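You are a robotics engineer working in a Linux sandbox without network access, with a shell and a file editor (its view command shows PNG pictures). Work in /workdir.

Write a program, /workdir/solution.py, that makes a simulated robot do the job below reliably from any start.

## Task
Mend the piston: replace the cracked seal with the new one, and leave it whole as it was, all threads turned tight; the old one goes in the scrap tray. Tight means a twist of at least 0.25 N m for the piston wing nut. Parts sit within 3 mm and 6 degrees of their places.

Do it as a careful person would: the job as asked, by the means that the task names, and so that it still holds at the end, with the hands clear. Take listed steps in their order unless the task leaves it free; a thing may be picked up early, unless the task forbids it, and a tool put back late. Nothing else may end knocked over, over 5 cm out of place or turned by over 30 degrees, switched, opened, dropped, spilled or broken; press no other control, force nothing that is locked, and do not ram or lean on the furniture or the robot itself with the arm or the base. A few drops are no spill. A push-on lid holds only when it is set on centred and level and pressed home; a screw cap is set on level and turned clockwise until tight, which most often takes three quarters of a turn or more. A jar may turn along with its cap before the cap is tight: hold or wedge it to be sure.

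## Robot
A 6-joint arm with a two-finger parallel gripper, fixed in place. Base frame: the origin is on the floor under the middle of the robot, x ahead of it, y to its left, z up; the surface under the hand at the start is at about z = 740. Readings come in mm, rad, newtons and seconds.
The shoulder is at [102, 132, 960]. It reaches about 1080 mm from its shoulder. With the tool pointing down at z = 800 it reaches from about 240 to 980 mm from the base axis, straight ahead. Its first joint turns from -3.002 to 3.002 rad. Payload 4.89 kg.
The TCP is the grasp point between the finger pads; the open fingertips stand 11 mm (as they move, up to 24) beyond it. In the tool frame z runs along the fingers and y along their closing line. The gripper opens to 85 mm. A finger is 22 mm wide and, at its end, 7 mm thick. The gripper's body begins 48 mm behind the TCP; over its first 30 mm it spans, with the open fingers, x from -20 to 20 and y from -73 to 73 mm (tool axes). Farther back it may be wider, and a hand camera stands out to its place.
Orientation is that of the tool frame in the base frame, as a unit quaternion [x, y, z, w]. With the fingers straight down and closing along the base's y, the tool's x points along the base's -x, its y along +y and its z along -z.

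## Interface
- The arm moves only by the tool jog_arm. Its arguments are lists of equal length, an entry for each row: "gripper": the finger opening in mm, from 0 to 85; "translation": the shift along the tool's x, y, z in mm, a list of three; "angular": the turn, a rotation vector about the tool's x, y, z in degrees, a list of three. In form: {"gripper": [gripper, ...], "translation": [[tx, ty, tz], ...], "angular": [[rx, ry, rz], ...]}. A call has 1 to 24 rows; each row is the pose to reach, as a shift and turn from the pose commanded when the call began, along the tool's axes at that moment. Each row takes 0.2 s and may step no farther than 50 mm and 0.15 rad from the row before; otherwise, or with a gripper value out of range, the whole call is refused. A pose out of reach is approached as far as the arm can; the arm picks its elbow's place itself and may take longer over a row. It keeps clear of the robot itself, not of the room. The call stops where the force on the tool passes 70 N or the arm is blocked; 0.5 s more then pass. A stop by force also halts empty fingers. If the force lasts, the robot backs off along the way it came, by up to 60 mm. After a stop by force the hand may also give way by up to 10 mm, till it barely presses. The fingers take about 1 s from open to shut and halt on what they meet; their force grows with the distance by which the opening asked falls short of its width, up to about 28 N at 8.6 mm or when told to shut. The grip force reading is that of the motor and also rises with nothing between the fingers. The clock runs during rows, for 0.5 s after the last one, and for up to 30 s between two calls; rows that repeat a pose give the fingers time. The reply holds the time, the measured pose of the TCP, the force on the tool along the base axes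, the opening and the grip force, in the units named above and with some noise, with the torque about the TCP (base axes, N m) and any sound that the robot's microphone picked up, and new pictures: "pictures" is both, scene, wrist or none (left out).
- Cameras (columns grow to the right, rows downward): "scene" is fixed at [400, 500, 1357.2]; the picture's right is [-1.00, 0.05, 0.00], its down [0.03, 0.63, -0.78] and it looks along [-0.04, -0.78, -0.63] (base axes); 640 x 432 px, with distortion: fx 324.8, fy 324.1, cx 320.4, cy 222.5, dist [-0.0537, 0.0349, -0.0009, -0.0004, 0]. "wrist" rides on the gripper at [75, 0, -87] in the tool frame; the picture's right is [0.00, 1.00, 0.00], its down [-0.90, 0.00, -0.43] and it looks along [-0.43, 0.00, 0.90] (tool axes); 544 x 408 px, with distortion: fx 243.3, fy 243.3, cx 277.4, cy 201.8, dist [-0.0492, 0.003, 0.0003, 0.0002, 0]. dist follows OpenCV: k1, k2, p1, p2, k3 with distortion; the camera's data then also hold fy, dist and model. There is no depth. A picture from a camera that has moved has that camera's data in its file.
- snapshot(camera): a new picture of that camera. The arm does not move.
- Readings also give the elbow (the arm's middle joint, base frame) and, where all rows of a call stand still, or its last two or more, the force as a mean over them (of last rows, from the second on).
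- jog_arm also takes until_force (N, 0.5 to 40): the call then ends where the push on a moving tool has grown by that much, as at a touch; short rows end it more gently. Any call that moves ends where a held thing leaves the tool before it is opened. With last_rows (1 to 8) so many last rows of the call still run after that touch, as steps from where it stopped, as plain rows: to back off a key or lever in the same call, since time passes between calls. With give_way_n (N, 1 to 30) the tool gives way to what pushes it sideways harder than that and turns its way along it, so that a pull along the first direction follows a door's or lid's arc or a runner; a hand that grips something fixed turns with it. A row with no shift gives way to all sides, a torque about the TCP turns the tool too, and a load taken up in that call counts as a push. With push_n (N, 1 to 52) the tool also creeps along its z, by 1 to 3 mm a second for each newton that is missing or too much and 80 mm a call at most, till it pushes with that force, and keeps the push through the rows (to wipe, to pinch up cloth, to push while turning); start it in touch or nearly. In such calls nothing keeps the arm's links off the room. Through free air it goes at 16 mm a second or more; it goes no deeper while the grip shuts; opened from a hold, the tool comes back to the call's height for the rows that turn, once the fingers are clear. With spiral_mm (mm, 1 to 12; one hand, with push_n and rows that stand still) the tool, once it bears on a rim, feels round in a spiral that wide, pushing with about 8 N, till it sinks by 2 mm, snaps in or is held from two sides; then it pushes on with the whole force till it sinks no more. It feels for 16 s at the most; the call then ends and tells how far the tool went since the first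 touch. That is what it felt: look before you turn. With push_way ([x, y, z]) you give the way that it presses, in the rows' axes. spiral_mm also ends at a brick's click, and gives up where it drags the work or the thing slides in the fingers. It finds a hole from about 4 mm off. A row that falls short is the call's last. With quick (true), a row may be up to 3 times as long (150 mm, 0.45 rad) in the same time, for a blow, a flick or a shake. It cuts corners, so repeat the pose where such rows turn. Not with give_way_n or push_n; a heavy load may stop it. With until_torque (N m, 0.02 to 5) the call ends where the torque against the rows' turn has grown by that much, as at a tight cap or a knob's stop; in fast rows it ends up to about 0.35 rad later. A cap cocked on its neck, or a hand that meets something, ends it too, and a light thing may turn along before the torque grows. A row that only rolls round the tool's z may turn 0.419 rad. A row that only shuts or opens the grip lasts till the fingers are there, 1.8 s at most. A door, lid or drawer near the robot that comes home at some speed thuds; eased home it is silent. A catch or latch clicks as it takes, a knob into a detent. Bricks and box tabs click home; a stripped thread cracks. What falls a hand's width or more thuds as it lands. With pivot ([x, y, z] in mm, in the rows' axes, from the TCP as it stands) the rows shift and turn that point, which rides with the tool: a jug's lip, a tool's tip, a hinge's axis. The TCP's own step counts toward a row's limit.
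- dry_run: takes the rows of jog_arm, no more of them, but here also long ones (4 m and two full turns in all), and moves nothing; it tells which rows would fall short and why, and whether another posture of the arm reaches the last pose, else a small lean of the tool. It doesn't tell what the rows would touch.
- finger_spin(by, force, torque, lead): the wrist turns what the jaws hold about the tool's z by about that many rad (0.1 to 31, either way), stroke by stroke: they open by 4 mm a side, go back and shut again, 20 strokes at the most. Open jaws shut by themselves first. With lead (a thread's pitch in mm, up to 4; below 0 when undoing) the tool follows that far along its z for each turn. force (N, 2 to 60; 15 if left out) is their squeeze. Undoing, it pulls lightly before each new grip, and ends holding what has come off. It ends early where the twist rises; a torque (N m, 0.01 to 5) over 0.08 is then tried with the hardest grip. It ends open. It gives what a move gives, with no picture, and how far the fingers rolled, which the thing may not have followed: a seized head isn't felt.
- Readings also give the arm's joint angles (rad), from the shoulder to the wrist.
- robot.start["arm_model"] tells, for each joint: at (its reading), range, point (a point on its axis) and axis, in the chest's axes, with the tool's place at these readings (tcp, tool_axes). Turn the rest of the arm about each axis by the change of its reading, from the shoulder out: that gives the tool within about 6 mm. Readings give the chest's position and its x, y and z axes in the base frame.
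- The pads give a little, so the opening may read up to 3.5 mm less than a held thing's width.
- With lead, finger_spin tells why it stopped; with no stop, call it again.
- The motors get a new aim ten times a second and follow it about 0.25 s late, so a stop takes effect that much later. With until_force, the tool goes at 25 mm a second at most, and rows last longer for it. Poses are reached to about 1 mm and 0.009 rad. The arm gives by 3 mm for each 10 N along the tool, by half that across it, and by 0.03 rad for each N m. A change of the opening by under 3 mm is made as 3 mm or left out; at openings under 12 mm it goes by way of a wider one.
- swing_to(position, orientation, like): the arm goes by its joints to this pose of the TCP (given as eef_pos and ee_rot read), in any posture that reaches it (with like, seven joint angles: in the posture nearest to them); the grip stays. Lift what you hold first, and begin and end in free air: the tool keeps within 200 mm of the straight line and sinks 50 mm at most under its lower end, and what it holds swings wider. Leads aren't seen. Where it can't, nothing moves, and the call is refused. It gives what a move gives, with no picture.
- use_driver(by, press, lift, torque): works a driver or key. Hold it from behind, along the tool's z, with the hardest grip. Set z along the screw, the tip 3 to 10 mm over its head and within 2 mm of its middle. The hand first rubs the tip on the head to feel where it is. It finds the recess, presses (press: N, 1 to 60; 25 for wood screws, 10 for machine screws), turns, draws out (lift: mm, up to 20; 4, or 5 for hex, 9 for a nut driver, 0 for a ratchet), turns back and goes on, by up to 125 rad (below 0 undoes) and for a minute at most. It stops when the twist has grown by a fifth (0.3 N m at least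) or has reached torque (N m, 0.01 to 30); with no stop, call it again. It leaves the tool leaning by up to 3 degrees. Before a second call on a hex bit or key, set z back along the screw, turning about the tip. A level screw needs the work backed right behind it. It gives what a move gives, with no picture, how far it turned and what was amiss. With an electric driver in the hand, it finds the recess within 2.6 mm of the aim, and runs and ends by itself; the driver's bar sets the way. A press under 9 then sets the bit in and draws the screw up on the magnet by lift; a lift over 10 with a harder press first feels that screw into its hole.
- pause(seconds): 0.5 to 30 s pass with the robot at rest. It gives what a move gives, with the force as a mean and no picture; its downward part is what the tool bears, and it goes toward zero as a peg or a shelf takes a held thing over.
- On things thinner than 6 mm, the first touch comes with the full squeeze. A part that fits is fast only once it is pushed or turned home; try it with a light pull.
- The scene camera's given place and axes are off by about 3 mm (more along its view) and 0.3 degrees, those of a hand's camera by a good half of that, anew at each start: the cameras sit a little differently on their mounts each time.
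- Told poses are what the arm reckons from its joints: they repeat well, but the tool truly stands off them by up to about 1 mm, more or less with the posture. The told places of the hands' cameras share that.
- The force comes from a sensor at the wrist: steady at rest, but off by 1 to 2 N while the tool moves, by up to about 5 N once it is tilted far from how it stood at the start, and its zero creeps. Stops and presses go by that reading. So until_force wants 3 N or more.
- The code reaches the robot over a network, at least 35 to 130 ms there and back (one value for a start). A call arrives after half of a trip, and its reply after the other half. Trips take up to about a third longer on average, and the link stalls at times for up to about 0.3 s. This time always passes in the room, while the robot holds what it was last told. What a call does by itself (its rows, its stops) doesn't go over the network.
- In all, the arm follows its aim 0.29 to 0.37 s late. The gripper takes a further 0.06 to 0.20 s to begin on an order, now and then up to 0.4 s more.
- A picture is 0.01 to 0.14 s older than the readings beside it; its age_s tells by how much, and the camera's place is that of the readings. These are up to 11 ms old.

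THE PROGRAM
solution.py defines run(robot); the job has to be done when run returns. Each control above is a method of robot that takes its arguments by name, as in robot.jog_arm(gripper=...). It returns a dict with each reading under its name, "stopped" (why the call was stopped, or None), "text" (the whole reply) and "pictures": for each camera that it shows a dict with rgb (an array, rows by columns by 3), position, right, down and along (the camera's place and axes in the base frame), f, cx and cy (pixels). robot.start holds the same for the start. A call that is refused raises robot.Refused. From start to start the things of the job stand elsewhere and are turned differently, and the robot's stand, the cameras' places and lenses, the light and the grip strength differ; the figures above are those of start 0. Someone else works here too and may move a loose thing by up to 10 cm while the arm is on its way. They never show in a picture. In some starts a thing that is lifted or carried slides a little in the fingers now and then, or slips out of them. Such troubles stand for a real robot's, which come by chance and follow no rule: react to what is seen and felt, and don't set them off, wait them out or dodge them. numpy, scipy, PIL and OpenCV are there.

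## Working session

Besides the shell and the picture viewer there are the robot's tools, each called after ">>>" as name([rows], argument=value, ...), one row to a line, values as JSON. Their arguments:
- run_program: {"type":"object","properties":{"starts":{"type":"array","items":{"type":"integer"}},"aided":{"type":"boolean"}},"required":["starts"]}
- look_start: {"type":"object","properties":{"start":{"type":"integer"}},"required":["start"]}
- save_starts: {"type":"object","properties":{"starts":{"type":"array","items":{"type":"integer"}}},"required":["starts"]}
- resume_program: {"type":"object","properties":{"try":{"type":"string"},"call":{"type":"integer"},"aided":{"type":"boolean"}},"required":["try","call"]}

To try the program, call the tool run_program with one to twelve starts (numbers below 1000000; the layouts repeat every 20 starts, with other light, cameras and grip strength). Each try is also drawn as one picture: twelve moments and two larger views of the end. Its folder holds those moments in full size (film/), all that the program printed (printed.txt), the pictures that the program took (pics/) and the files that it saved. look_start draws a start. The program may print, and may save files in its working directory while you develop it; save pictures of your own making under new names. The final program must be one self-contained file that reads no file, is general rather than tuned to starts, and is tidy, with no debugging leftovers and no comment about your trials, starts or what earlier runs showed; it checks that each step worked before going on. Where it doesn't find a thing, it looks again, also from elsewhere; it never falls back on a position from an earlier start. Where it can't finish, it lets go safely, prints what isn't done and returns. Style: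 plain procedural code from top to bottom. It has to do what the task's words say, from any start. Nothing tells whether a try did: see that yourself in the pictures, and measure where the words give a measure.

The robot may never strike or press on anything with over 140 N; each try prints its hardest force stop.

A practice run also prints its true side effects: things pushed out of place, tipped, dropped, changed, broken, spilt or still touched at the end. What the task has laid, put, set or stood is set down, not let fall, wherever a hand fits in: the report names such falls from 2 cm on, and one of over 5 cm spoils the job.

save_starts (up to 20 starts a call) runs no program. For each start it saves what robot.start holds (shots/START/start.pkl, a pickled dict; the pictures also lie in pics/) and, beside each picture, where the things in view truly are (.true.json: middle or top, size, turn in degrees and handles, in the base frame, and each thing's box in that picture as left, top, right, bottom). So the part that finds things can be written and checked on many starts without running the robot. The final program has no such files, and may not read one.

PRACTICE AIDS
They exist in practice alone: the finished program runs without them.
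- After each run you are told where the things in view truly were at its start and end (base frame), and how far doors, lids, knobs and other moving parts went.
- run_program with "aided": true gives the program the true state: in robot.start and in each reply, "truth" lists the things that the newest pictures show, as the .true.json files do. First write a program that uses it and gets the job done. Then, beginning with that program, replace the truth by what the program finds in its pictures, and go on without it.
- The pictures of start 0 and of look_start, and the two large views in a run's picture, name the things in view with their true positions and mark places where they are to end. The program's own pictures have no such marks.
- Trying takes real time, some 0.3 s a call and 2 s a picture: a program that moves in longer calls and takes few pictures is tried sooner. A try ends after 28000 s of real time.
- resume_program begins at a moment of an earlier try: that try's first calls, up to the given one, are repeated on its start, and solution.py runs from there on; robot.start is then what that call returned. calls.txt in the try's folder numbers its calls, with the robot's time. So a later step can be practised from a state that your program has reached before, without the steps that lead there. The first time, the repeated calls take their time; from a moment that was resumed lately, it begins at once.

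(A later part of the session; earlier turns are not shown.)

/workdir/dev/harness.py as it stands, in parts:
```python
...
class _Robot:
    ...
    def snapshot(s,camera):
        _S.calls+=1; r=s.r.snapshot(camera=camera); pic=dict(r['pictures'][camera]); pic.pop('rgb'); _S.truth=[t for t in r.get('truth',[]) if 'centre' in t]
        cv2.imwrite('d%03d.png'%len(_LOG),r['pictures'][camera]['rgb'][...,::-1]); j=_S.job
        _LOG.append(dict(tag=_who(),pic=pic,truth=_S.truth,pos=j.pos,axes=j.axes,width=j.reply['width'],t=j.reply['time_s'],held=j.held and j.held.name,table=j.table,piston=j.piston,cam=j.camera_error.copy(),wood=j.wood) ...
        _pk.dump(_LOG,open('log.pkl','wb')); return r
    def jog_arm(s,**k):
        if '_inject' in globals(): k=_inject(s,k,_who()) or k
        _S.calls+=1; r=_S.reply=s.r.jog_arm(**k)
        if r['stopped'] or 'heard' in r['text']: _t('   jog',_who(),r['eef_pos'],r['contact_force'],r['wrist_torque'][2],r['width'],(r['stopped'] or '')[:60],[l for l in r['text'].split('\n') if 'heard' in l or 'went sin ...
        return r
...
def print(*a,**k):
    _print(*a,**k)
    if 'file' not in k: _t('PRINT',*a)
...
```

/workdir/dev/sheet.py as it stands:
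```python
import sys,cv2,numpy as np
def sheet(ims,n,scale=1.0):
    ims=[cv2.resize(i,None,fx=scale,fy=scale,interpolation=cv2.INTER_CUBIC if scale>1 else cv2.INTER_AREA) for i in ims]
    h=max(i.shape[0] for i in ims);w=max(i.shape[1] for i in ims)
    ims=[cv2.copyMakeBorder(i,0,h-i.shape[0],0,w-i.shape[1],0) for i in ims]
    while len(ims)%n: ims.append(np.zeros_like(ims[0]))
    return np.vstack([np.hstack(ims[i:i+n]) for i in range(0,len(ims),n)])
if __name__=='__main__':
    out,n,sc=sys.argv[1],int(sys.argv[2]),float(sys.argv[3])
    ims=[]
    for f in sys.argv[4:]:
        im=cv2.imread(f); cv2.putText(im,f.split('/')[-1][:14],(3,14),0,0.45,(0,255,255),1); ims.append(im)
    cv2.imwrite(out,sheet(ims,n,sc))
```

```bash
cd /workdir; cat runs/015_start17/printed.txt; cut -c1-260 runs/015_start17/trace.txt | sed "s/'//g" | tail -n 50
```

```text
Trying again: the wing nut slipped out of the fingers.
Trying again: the wing nut slipped out of the fingers.
Trying again: the wing nut slipped out of the fingers.
Trying again: the wing nut slipped out of the fingers.
Trying again: the wing nut slipped out of the fingers.
Trying again: the wing nut slipped out of the fingers.
Trying again: the wing nut slipped out of the fingers.
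Trying again: the wing nut slipped out of the fingers.
Stopping: the wing nut could not be handled. Not done: scrap the cracked seal, fit the new seal, put the other parts back, tighten the wing nut.
calls 168 pics 19 t 322.9
  30.8 c22 p7 feel_top -0.03
  31.7 c23 p7 measure_height [801.16, -200.55] 740.64 [-0.64, 0.16, 0.03]
  46.6 c31 p10 find_tray True {xy: [884.43, -266.03], half: [55.0, 52.68]} [[881.0, -268.0, 753.0]]
  46.6 c31 p10 likely_places seal [[786.16, -65.55]]
  46.6 c31 p10 grip_plan seal {xy: [786.16, -65.55], height: 20.9, yaw: 2.79, tilt: 0.0, room: 20.0, score: 24.0}
  53.1 c34 p11 likely_places seal [[780.16, -59.55]]
  53.1 c34 p11 fit_part [see_on_table, find_on_table] seal {place: [782.79, -61.38, 740.64], quality: 0.49, x: 2.62, y: -1.83, colour: 1.0, found: True, yaw: 0.0} ERR ([0.79, -0.38, 0.64], 0)
  64.9 c40 p11 on_thread True [-4.27, -0.23, -3.17] 22.0
  74.5 c44 p11 on_thread True [-3.37, -0.73, -4.81] 22.0
  84.1 c48 p11 on_thread True [-3.92, 0.52, -5.33] 22.0
  93.7 c52 p11 on_thread True [-3.6, 1.73, -4.38] 22.0
 103.1 c56 p11 on_thread True [-2.87, -0.09, -2.91] 22.0
 112.7 c60 p11 on_thread True [-3.06, -0.35, -3.04] 22.0
 122.1 c64 p11 on_thread True [-2.93, 2.31, -3.25] 22.0
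 131.8 c68 p11 on_thread True [-3.52, 1.95, -4.66] 22.0
 141.4 c72 p11 on_thread True [-2.71, 0.58, -4.56] 22.0
 151.2 c76 p11 on_thread True [-4.41, -0.14, -3.29] 22.0
 160.9 c80 p11 on_thread False [-3.44, 0.03, -2.16] 22.0
 162.2 c81 p11    jog unscrew [801.2, -200.5, 925.8] [-0.3, 0.4, 0.7] 0.0 10.1 stopped in row 3: the held thing left the tool; the commande []
 162.2 c81 p11 PRINT Trying again: the wing nut slipped out of the fingers.
 169.1 c85 p12 fit_part [find_on_rod, find_lost] wing nut {place: [800.19, -200.84, 877.98], quality: 0.37, x: -0.98, y: -0.29, z: 4.84, rz: 1.41, colour: 1.0, found: True, yaw: 1.41} ERR ([0.19, -0.84, 1.48], 0)
 180.7 c91 p12 on_thread True [-3.58, 0.38, -3.22] 23.6
 190.3 c95 p12 on_thread False [-0.68, 1.12, 0.3] 23.6
 191.7 c96 p12    jog unscrew [801.0, -200.0, 925.8] [0.3, 0.2, 0.3] 0.01 10.4 stopped in row 2: the held thing left the tool; the commande []
 191.7 c96 p12 PRINT Trying again: the wing nut slipped out of the fingers.
 198.4 c100 p13 fit_part [find_on_rod, find_lost] wing nut {place: [800.46, -200.33, 878.62], quality: 0.35, x: -0.7, y: 0.21, z: 5.48, rz: 1.4, colour: 1.0, found: True, yaw: 1.4} ERR ([0.46, -0.33, 1.12], 0)
 208.3 c105 p13    jog unscrew [820.9, -187.9, 906.3] [6.0, 2.7, -1.2] -0.09 9.1 stopped in row 11: the held thing left the tool; the command []
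 209.8 c106 p13    jog on_thread<unscrew [799.1, -201.5, 908.2] [-0.2, 0.4, 0.5] 0.0 9.1  [heard: thud]
 209.8 c106 p13 on_thread False [27.16, 15.2, -0.59] 9.1
 210.9 c107 p13 PRINT Trying again: the wing nut slipped out of the fingers.
 216.4 c111 p14 fit_part [find_on_rod, find_lost] wing nut {place: [802.31, -200.45, 876.25], quality: 0.17, x: 1.15, y: 0.1, z: 3.11, rz: 0.22, colour: 0.83, found: True, yaw: 0.22} ERR ([53.31, -6.45, 136.75], 90)
 226.6 c116 p14    jog unscrew [801.0, -200.7, 903.3] [-0.5, 0.5, 0.1] -0.01 10.1 stopped in row 5: the held thing left the tool; the commande []
 228.1 c117 p14 on_thread False [0.19, 0.8, 0.92] 10.1
 229.4 c118 p14 PRINT Trying again: the wing nut slipped out of the fingers.
 236.1 c122 p15 fit_part [find_on_rod, find_lost] wing nut {place: [803.16, -201.13, 875.01], quality: 0.17, x: 2.0, y: -0.58, z: 1.87, rz: 0.26, colour: 0.78, found: True, yaw: 0.26} ERR ([54.16, -7.13, 135.51], 90)
 248.8 c127 p15    jog unscrew [801.7, -201.4, 903.4] [-1.1, 0.1, 0.8] 0.01 10.1 stopped in row 11: the held thing left the tool; the command []
 250.3 c128 p15 on_thread False [-1.03, 0.77, -0.29] 10.1
 251.6 c129 p15 PRINT Trying again: the wing nut slipped out of the fingers.
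 256.6 c133 p16 fit_part [find_on_rod, find_lost] wing nut {place: [802.53, -200.53, 876.13], quality: 0.17, x: 1.36, y: 0.02, z: 2.99, rz: 0.22, colour: 0.83, found: True, yaw: 0.22} ERR ([53.53, -6.53, 136.63], 90)
 270.0 c139 p16 on_thread False [-0.94, 0.49, 0.05] 10.1
 271.4 c140 p16 PRINT Trying again: the wing nut slipped out of the fingers.
 276.2 c144 p17 fit_part [find_on_rod, find_lost] wing nut {place: [803.08, -200.79, 876.21], quality: 0.17, x: 1.92, y: -0.24, z: 3.07, rz: 0.24, colour: 0.78, found: True, yaw: 0.24} ERR ([54.08, -6.79, 136.71], 90)
 289.7 c150 p17 on_thread False [-0.73, 0.91, 0.35] 10.4
 291.0 c151 p17 PRINT Trying again: the wing nut slipped out of the fingers.
 295.9 c155 p18 fit_part [find_on_rod, find_lost] wing nut {place: [803.12, -200.99, 874.8], quality: 0.19, x: 1.96, y: -0.44, z: 1.66, rz: 0.26, colour: 0.78, found: True, yaw: 0.26} ERR ([54.12, -6.99, 135.3], 90)
 309.2 c161 p18 on_thread True [4.3, 1.03, -4.38] 11.2
 317.1 c164 p18    jog unscrew [801.1, -200.8, 902.8] [-1.7, 1.3, 0.5] 0.01 10.4 stopped in row 8: the held thing left the tool; the commande []
 318.6 c165 p18 on_thread False [-1.19, 0.96, -0.04] 10.1
 319.9 c166 p18 PRINT Trying again: the wing nut slipped out of the fingers.
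 319.9 c166 p18 PRINT Stopping: the wing nut could not be handled. Not done: scrap the cracked seal, fit the new seal, put the other parts back, tighten the wing nut.
```

```bash
cd /workdir; ls runs/015_start17 | head -30; sed -n '76,108p' runs/015_start17/calls.txt | cut -c1-330
```

```text
calls.txt
d000.png
d001.png
d002.png
d003.png
d004.png
d005.png
d006.png
d007.png
d008.png
d009.png
d010.png
d011.png
d012.png
d013.png
d014.png
d015.png
d016.png
d017.png
d018.png
film
film.png
log.pkl
pics
printed.txt
solution.py
trace.txt
76 151.2 s jog_arm
77 154.8 s jog_arm
78 155.7 s jog_arm
79 159.4 s jog_arm
80 160.9 s jog_arm
81 162.2 s jog_arm
82 164.3 s jog_arm
83 165.2 s jog_arm
84 169.1 s jog_arm
85 169.1 s snapshot
86 171.0 s jog_arm
87 173.5 s jog_arm
88 174.4 s jog_arm
89 175.5 s jog_arm
90 179.2 s jog_arm
91 180.7 s jog_arm
92 184.2 s jog_arm
93 185.1 s jog_arm
94 188.8 s jog_arm
95 190.3 s jog_arm
96 191.7 s jog_arm
97 193.8 s jog_arm
98 194.7 s jog_arm
99 198.4 s jog_arm
100 198.4 s snapshot
101 200.1 s jog_arm
102 202.8 s jog_arm
103 203.8 s jog_arm
104 204.8 s jog_arm
105 208.3 s jog_arm
106 209.8 s jog_arm
107 210.9 s jog_arm
108 213.0 s jog_arm
```

```bash
cd /workdir; for s in 0 12 13 15 16; do echo == $s; grep -E "on_thread|PRINT|feel_top|screw_on" runs/015_start$s/trace.txt | cut -c1-200 | sed "s/'//g" | head -n 32; done
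```

```text
== 0
  31.2 c22 p7    jog feel_top<measure_height [599.3, -149.8, 889.5] [0.1, -0.8, 0.8] 0.0 34.0 stopped in row 9: the force on the tool changed by as much a []
  31.2 c22 p7 feel_top -0.62
  66.5 c40 p11 on_thread True [0.65, -4.09, -4.78] 22.1
  76.3 c44 p11 on_thread True [0.53, -5.86, -5.43] 22.1
  86.1 c48 p11 on_thread True [0.29, -4.05, -5.12] 22.1
  95.9 c52 p11 on_thread True [0.62, -3.45, -5.26] 22.1
 105.8 c56 p11 on_thread True [0.26, -4.23, -4.97] 22.1
 115.6 c60 p11 on_thread True [0.1, -3.32, -5.47] 22.1
 125.7 c64 p11 on_thread True [0.38, -6.13, -7.31] 22.1
 135.5 c68 p11 on_thread True [-0.26, -6.77, -5.17] 22.1
 145.1 c72 p11 on_thread True [0.81, -3.97, -5.02] 22.1
 154.9 c76 p11 on_thread True [0.15, -6.24, -5.6] 22.1
 164.3 c80 p11 on_thread True [0.84, -6.08, -5.1] 22.1
 174.3 c84 p11 on_thread True [0.06, -6.23, -5.21] 22.1
 184.1 c88 p11 on_thread False [0.13, -1.52, -0.91] 22.1
 333.2 c186 p26    jog feel_top<put_on [599.9, -148.9, 852.4] [0.3, -0.2, 0.2] -0.01 25.6 stopped in row 13: the force on the tool changed by as much  []
 333.2 c186 p26 feel_top 0.14
 369.6 c209 p29    jog feel_top<put_on [600.2, -149.4, 876.2] [0.1, -1.1, 1.4] -0.02 25.6 stopped in row 13: the force on the tool changed by as much  []
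 369.6 c209 p29 feel_top -0.06
 404.8 c232 p32    jog feel_top<put_on [599.9, -148.9, 880.3] [1.0, -1.1, -0.3] -0.01 26.5 stopped in row 13: the force on the tool changed by as much  []
 404.8 c232 p32 feel_top 0.04
 412.4 c240 p34 PRINT Trying again: the follower is no longer where it was.
 445.3 c262 p37    jog feel_top<put_on [599.6, -149.2, 890.8] [0.0, 0.0, 2.7] -0.01 16.8 stopped in row 12: the force on the tool changed by as much  []
 445.3 c262 p37 feel_top 0.54
 469.9 c279 p40    jog start_thread<screw_on [599.8, -151.0, 902.3] [-0.3, -1.0, -0.3] 0.02 23.5 stopped in row 6: the force on the tool changed by as much a []
 477.0 c281 p40 on_thread True [0.83, -5.11, -6.69] 23.5
 582.5 c317 p40    jog screw_on [599.7, -150.1, 891.1] [0.7, -2.0, -0.7] -0.12 23.5 stopped in row 8: the torque grew by the amount asked; the c []
 599.1 c326 p40 PRINT Trying again: the fingertips met nothing on the rod.
 616.5 c337 p41 on_thread True [0.84, -4.44, -4.95] 23.5
 626.2 c341 p41 on_thread True [0.14, -3.87, -5.03] 23.5
 636.1 c345 p41 on_thread True [0.84, -4.43, -5.34] 23.5
 646.2 c349 p41 on_thread True [1.53, -4.06, -5.5] 23.5
== 12
  31.2 c22 p7    jog feel_top<measure_height [749.8, -249.8, 889.6] [0.3, 0.0, 1.1] 0.02 34.6 stopped in row 7: the force on the tool changed by as much a []
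  31.2 c22 p7 feel_top 3.23
  66.0 c40 p11 on_thread True [4.32, -1.42, -3.8] 23.6
  75.7 c44 p11 on_thread True [4.08, -3.62, -4.27] 23.6
  85.3 c48 p11 on_thread True [4.93, -4.35, -3.84] 23.6
  95.2 c52 p11 on_thread True [0.84, -0.75, -4.32] 23.6
 105.2 c56 p11 on_thread True [0.67, -3.43, -3.53] 23.6
 114.9 c60 p11 on_thread True [5.43, -1.58, -3.98] 23.6
 124.6 c64 p11 on_thread True [4.61, -1.34, -3.88] 23.6
 134.3 c68 p11 on_thread True [1.23, -3.25, -3.73] 23.6
 144.1 c72 p11 on_thread True [5.28, -1.68, -4.21] 23.6
 153.6 c76 p11 on_thread True [4.6, -1.56, -3.5] 23.6
 163.2 c80 p11 on_thread True [4.61, -1.62, -4.32] 23.6
 172.9 c84 p11 on_thread True [0.79, -3.5, -3.89] 23.6
 182.5 c88 p11 on_thread False [0.27, -0.69, -0.71] 23.6
 337.5 c186 p26    jog feel_top<put_on [749.5, -249.8, 852.4] [0.8, -0.8, 1.4] 0.03 26.2 stopped in row 14: the force on the tool changed by as much  []
 337.5 c186 p26 feel_top 0.04
 371.9 c209 p29    jog feel_top<put_on [749.4, -249.7, 876.2] [0.5, 0.2, 2.8] 0.0 25.5 stopped in row 14: the force on the tool changed by as much  []
 371.9 c209 p29 feel_top -0.16
 405.3 c232 p32    jog feel_top<put_on [749.5, -249.6, 880.2] [0.5, -0.7, 1.3] 0.02 25.5 stopped in row 14: the force on the tool changed by as much  []
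 405.3 c232 p32 feel_top -0.16
 439.1 c255 p35    jog feel_top<put_on [749.3, -249.6, 890.3] [0.2, 0.5, 3.0] 0.02 26.2 stopped in row 14: the force on the tool changed by as much  []
 439.1 c255 p35 feel_top -0.06
 462.2 c272 p38    jog start_thread<screw_on [750.0, -251.1, 902.5] [0.5, -0.1, 1.0] 0.02 23.6 stopped in row 6: the force on the tool changed by as much a []
 469.3 c274 p38 on_thread True [5.48, -1.68, -5.78] 23.6
 574.7 c310 p38    jog screw_on [749.7, -250.2, 891.7] [0.9, -0.9, 0.7] -0.1 23.6 stopped in row 8: the torque grew by the amount asked; the c []
 591.1 c319 p38 PRINT Trying again: the fingertips met nothing on the rod.
 608.2 c330 p39 on_thread True [5.66, -1.24, -3.71] 23.6
 618.2 c334 p39 on_thread True [4.58, -1.28, -3.66] 23.6
 628.0 c338 p39 on_thread True [4.73, -4.25, -3.78] 23.6
 637.8 c342 p39 on_thread True [1.3, -3.16, -4.73] 23.6
 647.5 c346 p39 on_thread True [5.96, -0.75, -3.82] 23.6
== 13
  30.4 c22 p7    jog feel_top<measure_height [700.4, -200.0, 889.8] [0.0, 0.2, 0.7] 0.0 33.4 stopped in row 8: the force on the tool changed by as much a []
  30.4 c22 p7 feel_top 1.58
  62.2 c39 p11 on_thread True [-0.23, 2.53, -3.67] 23.6
  71.7 c43 p11 on_thread True [-0.35, 2.72, -3.85] 23.6
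  80.9 c47 p11 on_thread True [-0.35, 2.82, -3.94] 23.6
  90.4 c51 p11 on_thread True [0.35, -0.08, -4.98] 23.6
  99.6 c55 p11 on_thread True [0.47, 0.14, -5.61] 23.6
 109.0 c59 p11 on_thread True [0.22, 2.58, -4.53] 23.6
 118.3 c63 p11 on_thread True [0.05, 2.57, -3.91] 23.6
 127.8 c67 p11 on_thread True [-0.1, 2.15, -6.34] 23.6
 137.2 c71 p11 on_thread True [0.71, -0.72, -5.18] 23.6
 146.8 c75 p11 on_thread True [0.35, -0.6, -5.5] 23.6
 156.3 c79 p11 on_thread True [0.75, -0.26, -7.73] 23.6
 165.8 c83 p11 on_thread True [-0.41, 2.78, -4.18] 23.6
 175.3 c87 p11 on_thread False [0.23, 0.1, -0.75] 23.6
 322.6 c184 p26    jog feel_top<put_on [700.7, -200.2, 852.5] [0.4, -0.2, 1.8] -0.01 26.2 stopped in row 14: the force on the tool changed by as much  []
 322.6 c184 p26 feel_top -0.06
 355.6 c207 p29    jog feel_top<put_on [701.2, -200.2, 876.7] [-0.2, -0.8, 2.2] -0.01 26.2 stopped in row 14: the force on the tool changed by as much  []
 355.6 c207 p29 feel_top 0.14
 388.1 c230 p32    jog feel_top<put_on [700.8, -199.4, 880.5] [0.3, -0.4, 1.6] 0.01 26.2 stopped in row 13: the force on the tool changed by as much  []
 388.1 c230 p32 feel_top -0.06
 420.7 c253 p35    jog feel_top<put_on [700.0, -200.0, 890.6] [0.5, -0.3, 1.5] 0.0 25.8 stopped in row 13: the force on the tool changed by as much  []
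 420.7 c253 p35 feel_top 0.04
 442.6 c270 p38    jog start_thread<screw_on [700.2, -199.8, 902.4] [0.2, 0.0, 0.6] 0.0 23.6 stopped in row 6: the force on the tool changed by as much a []
 449.5 c272 p38 on_thread True [0.0, 2.48, -5.23] 23.6
 551.4 c308 p38    jog screw_on [700.3, -199.5, 891.5] [0.5, 0.1, 0.7] 0.11 22.4 stopped in row 8: the torque grew by the amount asked; the c []
 574.0 c322 p38    jog feel_top<screw_on [700.1, -200.1, 912.3] [1.0, -0.2, 0.9] -0.01 29.6 stopped in row 9: the force on the tool changed by as much a []
 574.0 c322 p38 feel_top -0.88
 575.0 c323 p38 bring wing nut screw_on DONE
 594.5 c334 p42 PRINT The piston is mended.
== 15
  32.1 c22 p7    jog feel_top<measure_height [599.9, -200.0, 890.2] [-0.9, -0.1, 1.5] 0.03 34.4 stopped in row 8: the force on the tool changed by as much a []
  32.1 c22 p7 feel_top 1.13
  67.5 c40 p11 on_thread True [-1.11, -3.26, -7.06] 23.5
  77.5 c44 p11 on_thread True [3.15, -1.22, -3.96] 23.5
  87.3 c48 p11 on_thread True [3.57, -1.17, -5.45] 23.5
  97.1 c52 p11 on_thread True [3.35, -1.07, -4.97] 23.5
 107.0 c56 p11 on_thread True [4.16, -1.4, -3.97] 23.5
 117.0 c60 p11 on_thread True [3.53, -1.11, -4.58] 23.5
 127.0 c64 p11 on_thread True [3.83, -0.72, -4.56] 23.5
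 136.8 c68 p11 on_thread True [3.87, -0.77, -4.78] 23.5
 146.6 c72 p11 on_thread True [3.81, -1.62, -7.06] 23.5
 156.5 c76 p11 on_thread True [2.11, -4.23, -7.07] 23.5
 166.1 c80 p11 on_thread True [3.53, -1.53, -4.97] 23.5
 175.9 c84 p11 on_thread True [4.11, -0.64, -4.48] 23.5
 185.7 c88 p11 on_thread False [-0.31, 0.47, -0.07] 23.5
 346.2 c187 p26    jog feel_top<put_on [600.3, -199.9, 853.1] [-0.9, 1.8, 1.1] 0.02 25.6 stopped in row 13: the force on the tool changed by as much  []
 346.2 c187 p26 feel_top 0.14
 383.4 c210 p29    jog feel_top<put_on [599.3, -199.8, 876.8] [-0.9, 0.5, 1.4] 0.04 25.6 stopped in row 13: the force on the tool changed by as much  []
 383.4 c210 p29 feel_top -0.16
 417.1 c233 p32    jog feel_top<put_on [599.6, -200.0, 880.8] [-1.0, 0.4, 1.3] 0.0 26.0 stopped in row 13: the force on the tool changed by as much  []
 417.1 c233 p32 feel_top -0.16
 451.0 c256 p35    jog feel_top<put_on [599.5, -200.4, 890.8] [-0.9, 0.6, 0.6] 0.03 26.5 stopped in row 13: the force on the tool changed by as much  []
 451.0 c256 p35 feel_top -0.16
 474.3 c273 p38    jog start_thread<screw_on [600.0, -202.2, 903.4] [0.0, 1.5, 0.9] 0.02 23.5 stopped in row 6: the force on the tool changed by as much a []
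 481.4 c275 p38 on_thread True [3.2, -0.34, -5.0] 23.5
 586.7 c311 p38    jog screw_on [600.0, -199.9, 892.1] [-0.2, -0.3, -0.1] 0.07 22.9 stopped in row 8: the torque grew by the amount asked; the c []
 610.5 c325 p38    jog feel_top<screw_on [600.1, -199.8, 912.2] [-1.3, 0.9, 1.0] 0.03 29.6 stopped in row 10: the force on the tool changed by as much  []
 610.5 c325 p38 feel_top -1.38
 611.5 c326 p38 bring wing nut screw_on DONE
 629.7 c337 p42 PRINT The piston is mended.
== 16
  33.3 c22 p7    jog feel_top<measure_height [750.1, -199.6, 889.7] [-0.3, 0.2, 0.6] 0.01 34.3 stopped in row 9: the force on the tool changed by as much a []
  33.3 c22 p7 feel_top 0.88
  67.6 c39 p11 on_thread True [1.75, -3.42, -5.44] 23.5
  77.7 c43 p11 on_thread True [0.08, -0.25, -7.68] 23.5
  88.0 c47 p11 on_thread True [0.6, 0.12, -4.75] 23.5
  97.9 c51 p11 on_thread True [0.59, -0.36, -4.91] 23.5
 107.9 c55 p11 on_thread True [0.12, -0.29, -4.83] 23.5
 118.3 c59 p11 on_thread True [1.26, -3.06, -3.85] 23.5
 128.4 c63 p11 on_thread True [0.27, -0.34, -4.93] 23.5
 138.7 c67 p11 on_thread True [5.41, -3.58, -3.92] 23.5
 148.8 c71 p11 on_thread True [1.76, -3.34, -3.94] 23.5
 159.1 c75 p11 on_thread True [1.35, -3.22, -3.89] 23.5
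 169.2 c79 p11 on_thread True [0.88, -0.71, -4.67] 23.5
 179.4 c83 p11 on_thread True [1.51, -3.08, -3.41] 23.5
 189.9 c87 p11 on_thread False [0.54, 0.23, -0.26] 23.5
 357.9 c185 p26    jog feel_top<put_on [750.3, -200.1, 852.7] [1.1, 0.8, 1.3] 0.0 25.7 stopped in row 14: the force on the tool changed by as much  []
 357.9 c185 p26 feel_top 0.24
 394.9 c208 p29    jog feel_top<put_on [749.9, -199.7, 876.5] [0.9, 0.0, 1.5] 0.01 26.5 stopped in row 14: the force on the tool changed by as much  []
 394.9 c208 p29 feel_top 0.04
 431.4 c231 p32    jog feel_top<put_on [750.1, -199.1, 880.7] [1.1, 0.3, 1.2] -0.01 25.7 stopped in row 14: the force on the tool changed by as much  []
 431.4 c231 p32 feel_top 0.24
 465.9 c254 p35    jog feel_top<put_on [750.2, -200.1, 890.4] [1.3, 0.9, 1.6] 0.0 25.9 stopped in row 14: the force on the tool changed by as much  []
 465.9 c254 p35 feel_top -0.06
 491.2 c271 p38    jog start_thread<screw_on [749.9, -200.5, 902.7] [1.2, 0.5, 0.7] 0.0 23.5 stopped in row 8: the force on the tool changed by as much a []
 498.5 c273 p38 on_thread True [1.0, -0.28, -4.43] 23.5
 607.0 c309 p38    jog screw_on [750.0, -199.6, 891.9] [1.4, 0.3, -0.3] -0.21 21.9 stopped in row 8: the torque grew by the amount asked; the c []
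 636.7 c326 p38    jog feel_top<screw_on [749.8, -199.6, 911.2] [1.2, 0.3, 0.0] 0.0 30.0 stopped in row 10: the force on the tool changed by as much  []
 636.7 c326 p38 feel_top -1.88
 637.7 c327 p38 bring wing nut screw_on DONE
 656.3 c338 p42 PRINT The piston is mended.
```

```bash
cd /workdir; head -n 14 runs/015_start17/trace.txt | cut -c1-250 | sed "s/'//g"; ls runs/015_start17/film; python3 dev/sheet.py /tmp/a.png 2 1.3 runs/015_start17/d007.png runs/015_start17/d012.png runs/015_start17/d013.png runs/015_start17/d014.png
```

```text
   4.0 c5 p2 fit_piston {place: [800.06, -200.14, 741.16], quality: 0.43, x: 4.06, y: -4.14, z: 1.16}
  16.4 c14 p6 fit_piston {place: [801.09, -201.41, 741.47], quality: 0.36, x: 1.03, y: -1.26, z: 1.47}
  16.4 c14 p6 fit_piston {place: [800.7, -200.28, 739.62], quality: 0.38, x: 0.63, y: -0.14, z: -0.38}
  16.4 c14 p6 fit_piston {place: [800.48, -200.37, 739.86], quality: 0.37, x: 0.42, y: -0.22, z: -0.14}
  16.4 c14 p6 fit_piston {place: [801.24, -200.26, 740.11], quality: 0.35, x: 1.18, y: -0.12, z: 0.11}
  16.4 c14 p6 calib [801.16, -200.55, 740.67, -0.64, 0.16] miss 0.21
  20.9 c17 p7 fit_part [find_on_rod, measure_height] wing nut {place: [799.67, -199.93, 871.75], quality: 0.3, x: -1.5, y: 0.61, z: 3.08, rz: 1.56, colour: 1.0, found: True, yaw: 1.56} ERR ([-0.33, 0.07, 5.25], 0)
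  30.8 c22 p7    jog feel_top<measure_height [801.4, -200.3, 890.3] [-0.6, 0.1, 1.8] 0.03 34.4 stopped in row 9: the force on the tool changed by as much a []
  30.8 c22 p7 feel_top -0.03
  31.7 c23 p7 measure_height [801.16, -200.55] 740.64 [-0.64, 0.16, 0.03]
  46.6 c31 p10 find_tray True {xy: [884.43, -266.03], half: [55.0, 52.68]} [[881.0, -268.0, 753.0]]
  46.6 c31 p10 likely_places seal [[786.16, -65.55]]
  46.6 c31 p10 grip_plan seal {xy: [786.16, -65.55], height: 20.9, yaw: 2.79, tilt: 0.0, room: 20.0, score: 24.0}
  53.1 c34 p11 likely_places seal [[780.16, -59.55]]
00_0s.png
01_13s.png
02_39s.png
03_59s.png
04_78s.png
05_98s.png
06_130s.png
07_159s.png
08_189s.png
09_222s.png
10_278s.png
11_323s.png
```

View /tmp/a.png

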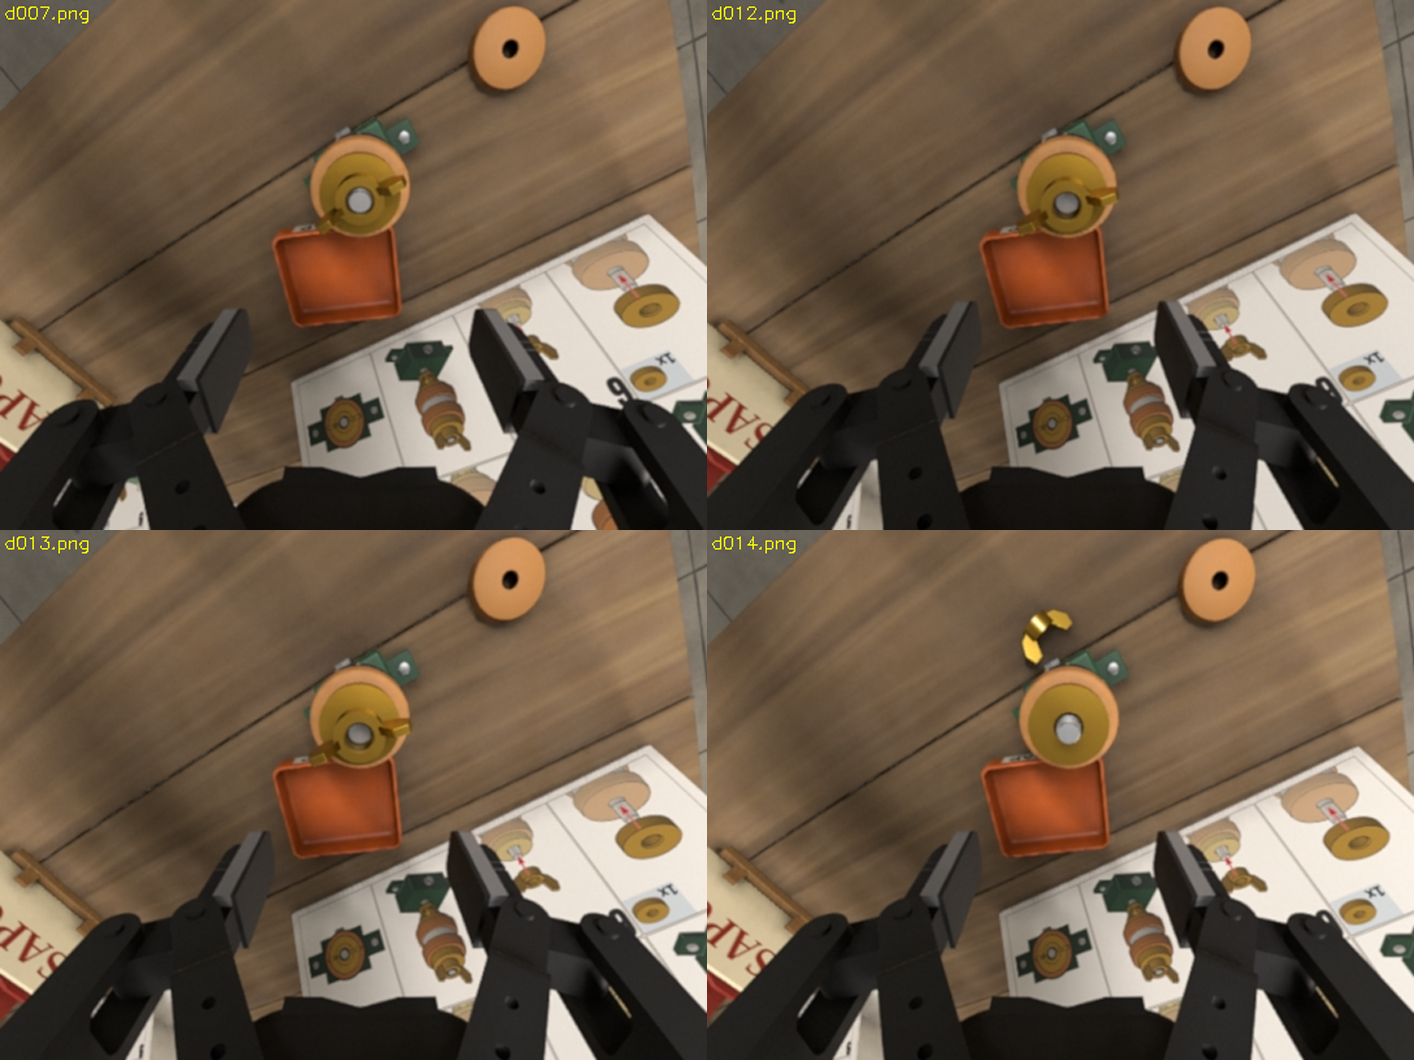

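```bash
cd /workdir; cat > solution.py <<'E'
import numpy as np
def run(robot):
    print(robot.start['text'])
    a=np.linspace(0,-180,10)
    r=robot.jog_arm(gripper=[10]*11,translation=[[0,0,0]]*11,angular=[[0,0,0]]+[[0,0,float(x)] for x in a],pictures='wrist')
    print(r['text'])
E
```

```text
(no output)
```

>>> resume_program(try="015_start17", call=104, aided=true)

```text
start 17: the program ran to its end; ended at 208 s after 1 calls; force stops 0; side effects: pp nut is still touched; picture: runs/016_start17/film.png
truly, at the start (base frame, mm): seal middle [782.0, -61.0, 747.0], turned -27.0 degrees; piston spacer middle [800.0, -200.0, 841.0], turned -90.0 degrees; seal middle [800.0, -200.0, 850.0], turned -90.0 degrees; brass follower middle [800.0, -200.0, 862.0], turned -90.0 degrees; piston wing nut middle [800.0, -200.0, 878.0], turned -90.0 degrees; cracked seal middle [800.0, -200.0, 822.0], turned -90.0 degrees; scrap top [881.0, -268.0, 744.0], turned -112.0 degrees
truly, at the end (base frame, mm): seal middle [782.0, -61.0, 747.0], turned -27.0 degrees; piston spacer middle [800.0, -200.0, 841.0], turned -90.0 degrees; seal middle [800.0, -200.0, 850.0], turned -90.0 degrees; brass follower middle [800.0, -200.0, 862.0], turned -90.0 degrees; piston wing nut middle [800.0, -200.0, 889.0], turned 81.0 degrees; cracked seal middle [800.0, -200.0, 822.0], turned -90.0 degrees; scrap top [881.0, -268.0, 744.0], turned -112.0 degrees; scrap tray middle [881.0, -268.0, 753.0], turned -112.0 degrees; pump piston leaflet middle [1076.0, -189.0, 873.0], turned -89.0 degrees
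time_s: 204.8
eef_pos: [801.3, -200.8, 904.2]
ee_rot: [0.766, 0.643, 0.002, 0.0]
contact_force: [-0.4, -0.2, 0.6]
wrist_torque: [0.02, -0.08, 0.02]
width: 58.0
grasp_force: 0.0
joint angles: [-0.442, 0.737, 0.0, 1.168, 1.904, 1.567, 1.304]
elbow: [321.1, -116.1, 1275.1]
joints allow a turn about the tool's z of: [1.745, -4.363]
chest position: [-0.0, -0.0, 959.9]
chest axes: [[1.0, 0.0, 0.0], [0.0, 1.0, 0.0], [0.0, 0.0, 1.0]]
time_s: 208.1
eef_pos: [821.1, -188.4, 906.5]
ee_rot: [-0.308, 0.951, -0.001, 0.028]
contact_force: [5.8, 4.2, -1.9]
wrist_torque: [-0.2, -0.28, -0.12]
width: 9.7
grasp_force: 0.0
joint angles: [-0.424, 0.75, 0.0, 1.15, 1.943, 1.534, -1.051]
elbow: [327.1, -113.1, 1271.0]
joints allow a turn about the tool's z of: [4.014, -1.92]
chest position: [0.1, -0.1, 959.9]
chest axes: [[1.0, -0.0004, -0.0002], [0.0004, 1.0, 0.0], [0.0002, 0.0, 1.0]]
stopped in row 11: the held thing left the tool; the commanded pose is now the measured one
```

```bash
cd /workdir; ls runs/016_start17/pics runs/016_start17/film; python3 dev/sheet.py /tmp/a.png 2 1.3 runs/016_start17/pics/*.png
```

```text
runs/016_start17/film:
00_0s.png
01_13s.png
02_32s.png
03_47s.png
04_65s.png
05_78s.png
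06_98s.png
07_113s.png
08_140s.png
09_159s.png
10_189s.png
11_208s.png

runs/016_start17/pics:
132_wrist.json
132_wrist.png
```

View /workdir/runs/016_start17/film.png

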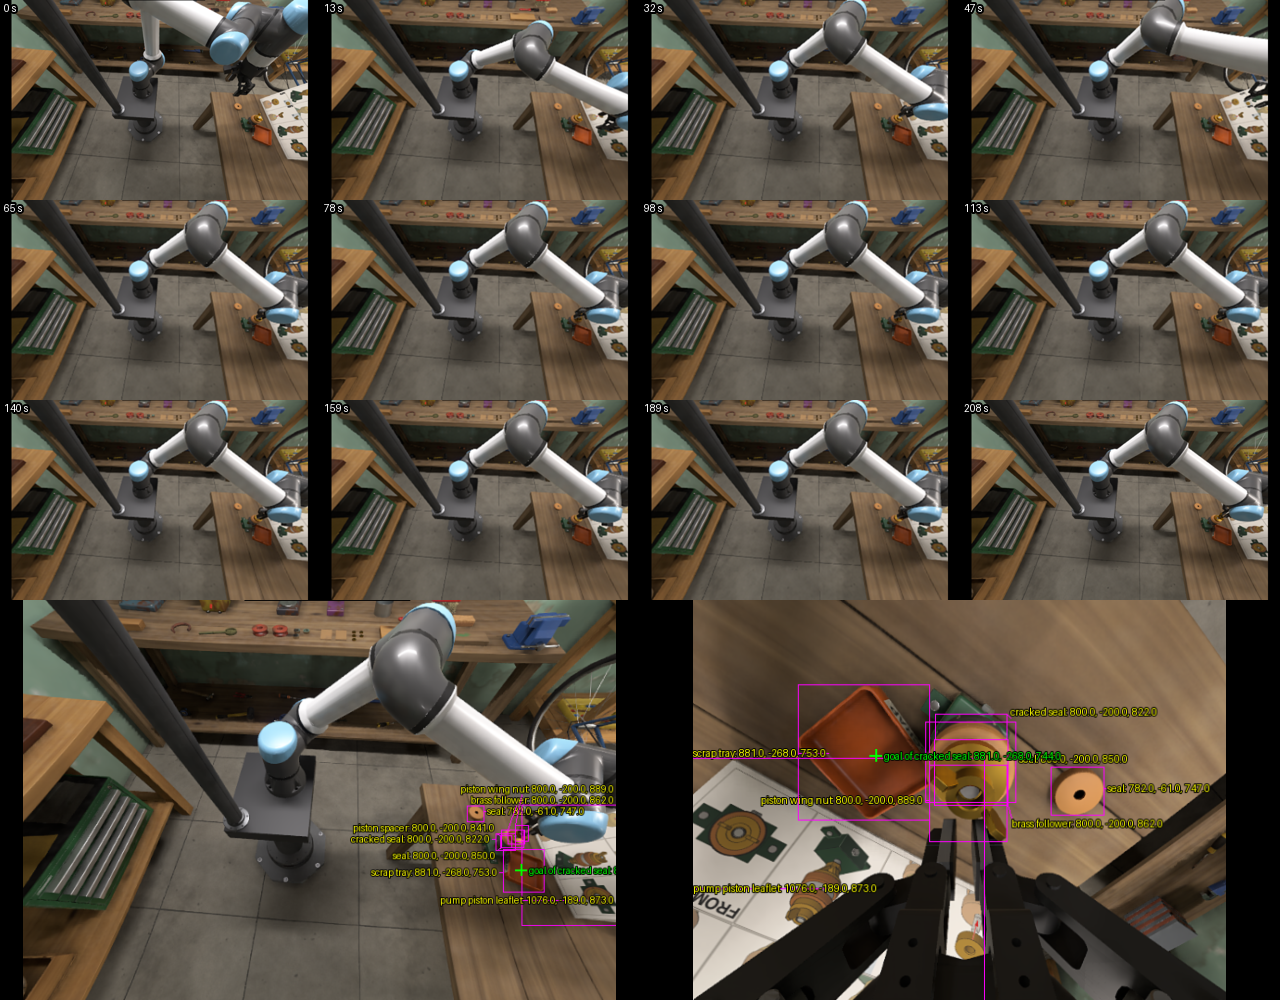

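```bash
cd /workdir; cat > solution.py <<'E'
import numpy as np
def show(t,r): print(t,r['eef_pos'],r['joint angles'][-1],r['contact_force'],r['wrist_torque'],r['width'],r['stopped'],[l for l in r['text'].split('\n') if 'heard' in l])
def run(robot):
    r=robot.jog_arm(gripper=[10]*3,translation=[[0,0,0]]*3,angular=[[0,0,0]]*3,pictures='none'); show('close',r)
    for i in range(12):
        r=robot.jog_arm(gripper=[10]*3,translation=[[0,0,0]]*3,angular=[[0,0,-3],[0,0,-6],[0,0,-6]],pictures='none'); show('ccw',r)
        if abs(r['wrist_torque'][2])>0.6: break
    r=robot.jog_arm(gripper=[10]*3,translation=[[0,0,0]]*3,angular=[[0,0,3],[0,0,6],[0,0,6]],pictures='none'); show('cw',r)
    for i in range(5):
        r=robot.jog_arm(gripper=[10]*3,translation=[[0,0,-1.5]]*3,angular=[[0,0,0]]*3,pictures='none'); show('up',r)
    r=robot.snapshot(camera='wrist'); print([t for t in r['truth'] if 'nut' in t['name']])
E
```

```text
(no output)
```

>>> resume_program(try="015_start17", call=104, aided=true)

```text
start 17: the program ran to its end; ended at 225 s after 16 calls; force stops 0; side effects: pp nut is still touched; picture: runs/017_start17/film.png
truly, at the start (base frame, mm): seal middle [782.0, -61.0, 747.0], turned -27.0 degrees; piston spacer middle [800.0, -200.0, 841.0], turned -90.0 degrees; seal middle [800.0, -200.0, 850.0], turned -90.0 degrees; brass follower middle [800.0, -200.0, 862.0], turned -90.0 degrees; piston wing nut middle [800.0, -200.0, 878.0], turned -90.0 degrees; cracked seal middle [800.0, -200.0, 822.0], turned -90.0 degrees; scrap top [881.0, -268.0, 744.0], turned -112.0 degrees
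truly, at the end (base frame, mm): seal middle [782.0, -61.0, 747.0], turned -27.0 degrees; piston spacer middle [800.0, -200.0, 841.0], turned -90.0 degrees; seal middle [800.0, -200.0, 850.0], turned -90.0 degrees; brass follower middle [800.0, -200.0, 862.0], turned -90.0 degrees; piston wing nut middle [801.0, -200.0, 896.0], turned 82.0 degrees; cracked seal middle [800.0, -200.0, 822.0], turned -90.0 degrees; scrap top [881.0, -268.0, 744.0], turned -112.0 degrees; scrap tray middle [881.0, -268.0, 753.0], turned -112.0 degrees; pump piston leaflet middle [1076.0, -189.0, 873.0], turned -89.0 degrees
close [800.2, -200.5, 904.2] 1.304 [-3.2, 0.3, 0.4] [0.04, -0.07, 0.03] 23.6 None []
ccw [800.4, -200.1, 904.1] 1.206 [-4.2, 1.3, 1.1] [-0.01, 0.01, -0.11] 23.6 None []
ccw [800.3, -200.5, 904.1] 1.1 [-3.2, 0.9, 0.7] [-0.17, 0.11, -0.01] 23.2 None []
ccw [800.3, -200.3, 904.1] 0.995 [-3.5, 1.5, 0.5] [-0.16, 0.06, -0.02] 22.0 None []
ccw [800.2, -200.4, 904.2] 0.894 [-2.9, 0.7, 1.7] [-0.08, 0.15, -0.12] 22.0 None []
ccw [800.4, -200.9, 904.1] 0.796 [-3.5, 1.3, 0.7] [-0.11, -0.01, -0.38] 22.8 None []
ccw [800.6, -201.0, 904.2] 0.688 [-0.4, 1.0, 1.1] [-0.16, -0.1, -0.32] 23.2 None []
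ccw [800.4, -200.6, 904.2] 0.586 [-2.5, 2.9, 0.7] [-0.12, -0.21, -0.5] 23.6 None []
ccw [800.3, -200.4, 904.0] 0.534 [-4.3, 3.0, 1.3] [-0.06, -0.08, -2.1] 24.9 None []
cw [800.4, -200.5, 904.1] 0.578 [-3.9, 1.8, 1.2] [-0.11, 0.03, -0.19] 23.6 None []
up [800.4, -200.5, 904.1] 0.579 [-3.4, 1.4, -0.9] [-0.07, 0.06, -0.21] 23.6 None []
up [801.2, -200.7, 906.6] 0.572 [-0.3, 0.4, -0.5] [-0.08, -0.05, 0.0] 23.6 None []
up [800.9, -200.7, 908.3] 0.572 [0.7, 0.5, -0.2] [-0.08, 0.09, 0.01] 23.6 None []
up [801.0, -200.6, 909.9] 0.572 [-0.2, 0.6, -0.9] [-0.1, -0.03, 0.01] 23.6 None []
up [801.2, -200.5, 911.2] 0.572 [-0.3, 0.6, -0.5] [-0.09, -0.03, 0.03] 23.6 None []
[{'name': 'piston wing nut', 'centre': [801.0, -200.0, 896.0], 'size': [48.0, 24.0, 23.0], 'yaw': 82.0, 'tilt': 0, 'foot_top_z': [885.0, 908.0]}]
```

```bash
cd /workdir; cat > solution.py <<'E'
import numpy as np
def show(t,r): print(t,r['eef_pos'],r['joint angles'][-1],r['contact_force'],r['wrist_torque'][2],r['width'],r['stopped'],[l for l in r['text'].split('\n') if 'heard' in l])
def nut(robot):
    r=robot.snapshot(camera='wrist'); print([(t['centre'],t['yaw']) for t in r['truth'] if 'nut' in t['name']])
def turn(robot,a,n=3):
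    return robot.jog_arm(gripper=[10]*(n+1),translation=[[0,0,0]]*(n+1),angular=[[0,0,a*min(i+1,n)/n] for i in range(n+1)],pictures='none')
def run(robot):
    r=robot.jog_arm(gripper=[10]*3,translation=[[0,0,0]]*3,angular=[[0,0,0]]*3,pictures='none'); show('close',r)
    for a in (20,50):
        show('cw',turn(robot,a,6)); nut(robot)
        r=robot.jog_arm(gripper=[10]*3,translation=[[0,0,-5]]*3,angular=[[0,0,0]]*3,pictures='none'); show('up',r)
        r=robot.jog_arm(gripper=[10]*3,translation=[[0,0,5]]*3,angular=[[0,0,0]]*3,pictures='none'); show('down',r)
    for i in range(14):
        r=turn(robot,-10); show('ccw',r)
        if abs(r['wrist_torque'][2])>0.6: break
    nut(robot)
    r=robot.jog_arm(gripper=[10]*3,translation=[[0,0,-5]]*3,angular=[[0,0,0]]*3,pictures='none'); show('up',r)
    nut(robot)
E
```

```text
(no output)
```

>>> resume_program(try="015_start17", call=104, aided=true)

```text
start 17: the program ran to its end; ended at 239 s after 26 calls; force stops 0; side effects: pp nut is still touched; picture: runs/018_start17/film.png
truly, at the start (base frame, mm): seal middle [782.0, -61.0, 747.0], turned -27.0 degrees; piston spacer middle [800.0, -200.0, 841.0], turned -90.0 degrees; seal middle [800.0, -200.0, 850.0], turned -90.0 degrees; brass follower middle [800.0, -200.0, 862.0], turned -90.0 degrees; piston wing nut middle [800.0, -200.0, 878.0], turned -90.0 degrees; cracked seal middle [800.0, -200.0, 822.0], turned -90.0 degrees; scrap top [881.0, -268.0, 744.0], turned -112.0 degrees
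truly, at the end (base frame, mm): seal middle [782.0, -61.0, 747.0], turned -27.0 degrees; piston spacer middle [800.0, -200.0, 841.0], turned -90.0 degrees; seal middle [800.0, -200.0, 850.0], turned -90.0 degrees; brass follower middle [800.0, -200.0, 862.0], turned -90.0 degrees; piston wing nut middle [801.0, -200.0, 893.0], turned 150.0 degrees; cracked seal middle [800.0, -200.0, 822.0], turned -90.0 degrees; scrap top [881.0, -268.0, 744.0], turned -112.0 degrees; scrap tray middle [881.0, -268.0, 753.0], turned -112.0 degrees; pump piston leaflet middle [1076.0, -189.0, 873.0], turned -89.0 degrees
close [800.2, -200.5, 904.2] 1.304 [-3.2, 0.3, 0.4] 0.03 23.6 None []
cw [800.3, -200.6, 904.1] 1.648 [-4.7, 0.5, 1.1] 0.06 23.6 None []
[([800.0, -200.0, 889.0], 60.0)]
up [800.3, -200.6, 904.1] 1.648 [-3.0, -0.4, -8.9] 0.03 23.6 None []
down [800.3, -200.5, 904.1] 1.648 [-4.8, 0.6, 1.0] 0.03 23.6 None []
cw [800.4, -200.6, 903.8] 2.529 [-0.7, 0.6, -0.4] 0.06 23.6 None []
[([800.0, -200.0, 889.0], 10.0)]
up [800.4, -200.6, 903.9] 2.529 [-0.5, 0.8, -13.9] 0.05 23.6 None []
down [800.4, -200.6, 903.8] 2.529 [-1.2, 1.0, -0.4] 0.04 23.6 None []
ccw [800.3, -200.6, 903.9] 2.349 [-3.1, 1.4, 0.9] -0.02 23.6 None []
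ccw [800.4, -200.5, 903.9] 2.183 [-5.0, 0.1, 0.9] -0.03 23.6 None []
ccw [800.4, -200.4, 904.0] 2.005 [-1.0, 0.2, 1.1] -0.02 23.6 None []
ccw [800.4, -200.4, 904.0] 1.833 [-3.5, 0.9, 0.8] -0.02 23.6 None []
ccw [800.3, -200.4, 904.1] 1.653 [-5.1, 0.5, 0.8] -0.02 23.6 None []
ccw [800.3, -200.3, 904.1] 1.482 [-4.9, 0.7, 0.8] -0.01 23.6 None []
ccw [800.7, -200.3, 904.2] 1.309 [-3.6, 0.8, 0.9] 0.02 23.6 None []
ccw [800.6, -200.6, 904.2] 1.126 [-1.0, 0.9, 0.9] 0.0 23.6 None []
ccw [800.6, -200.6, 904.2] 0.956 [-0.2, 0.2, 0.4] 0.03 23.6 None []
ccw [800.5, -200.5, 904.2] 0.785 [-0.5, 0.5, -0.1] 0.02 23.6 None []
ccw [800.5, -200.5, 904.2] 0.609 [-0.9, 0.2, 0.6] 0.02 23.6 None []
ccw [800.5, -200.5, 904.2] 0.436 [-1.1, -0.2, 1.0] 0.01 23.6 None []
ccw [800.4, -200.5, 904.2] 0.26 [-0.3, 1.0, 1.0] 0.02 23.6 None []
ccw [800.4, -200.5, 904.2] 0.087 [-0.4, 0.7, 1.2] 0.02 23.6 None []
[([800.0, -200.0, 889.0], 150.0)]
up [800.8, -200.6, 908.4] 0.089 [-0.7, -0.1, -0.6] 0.02 23.6 None []
[([801.0, -200.0, 893.0], 150.0)]
```

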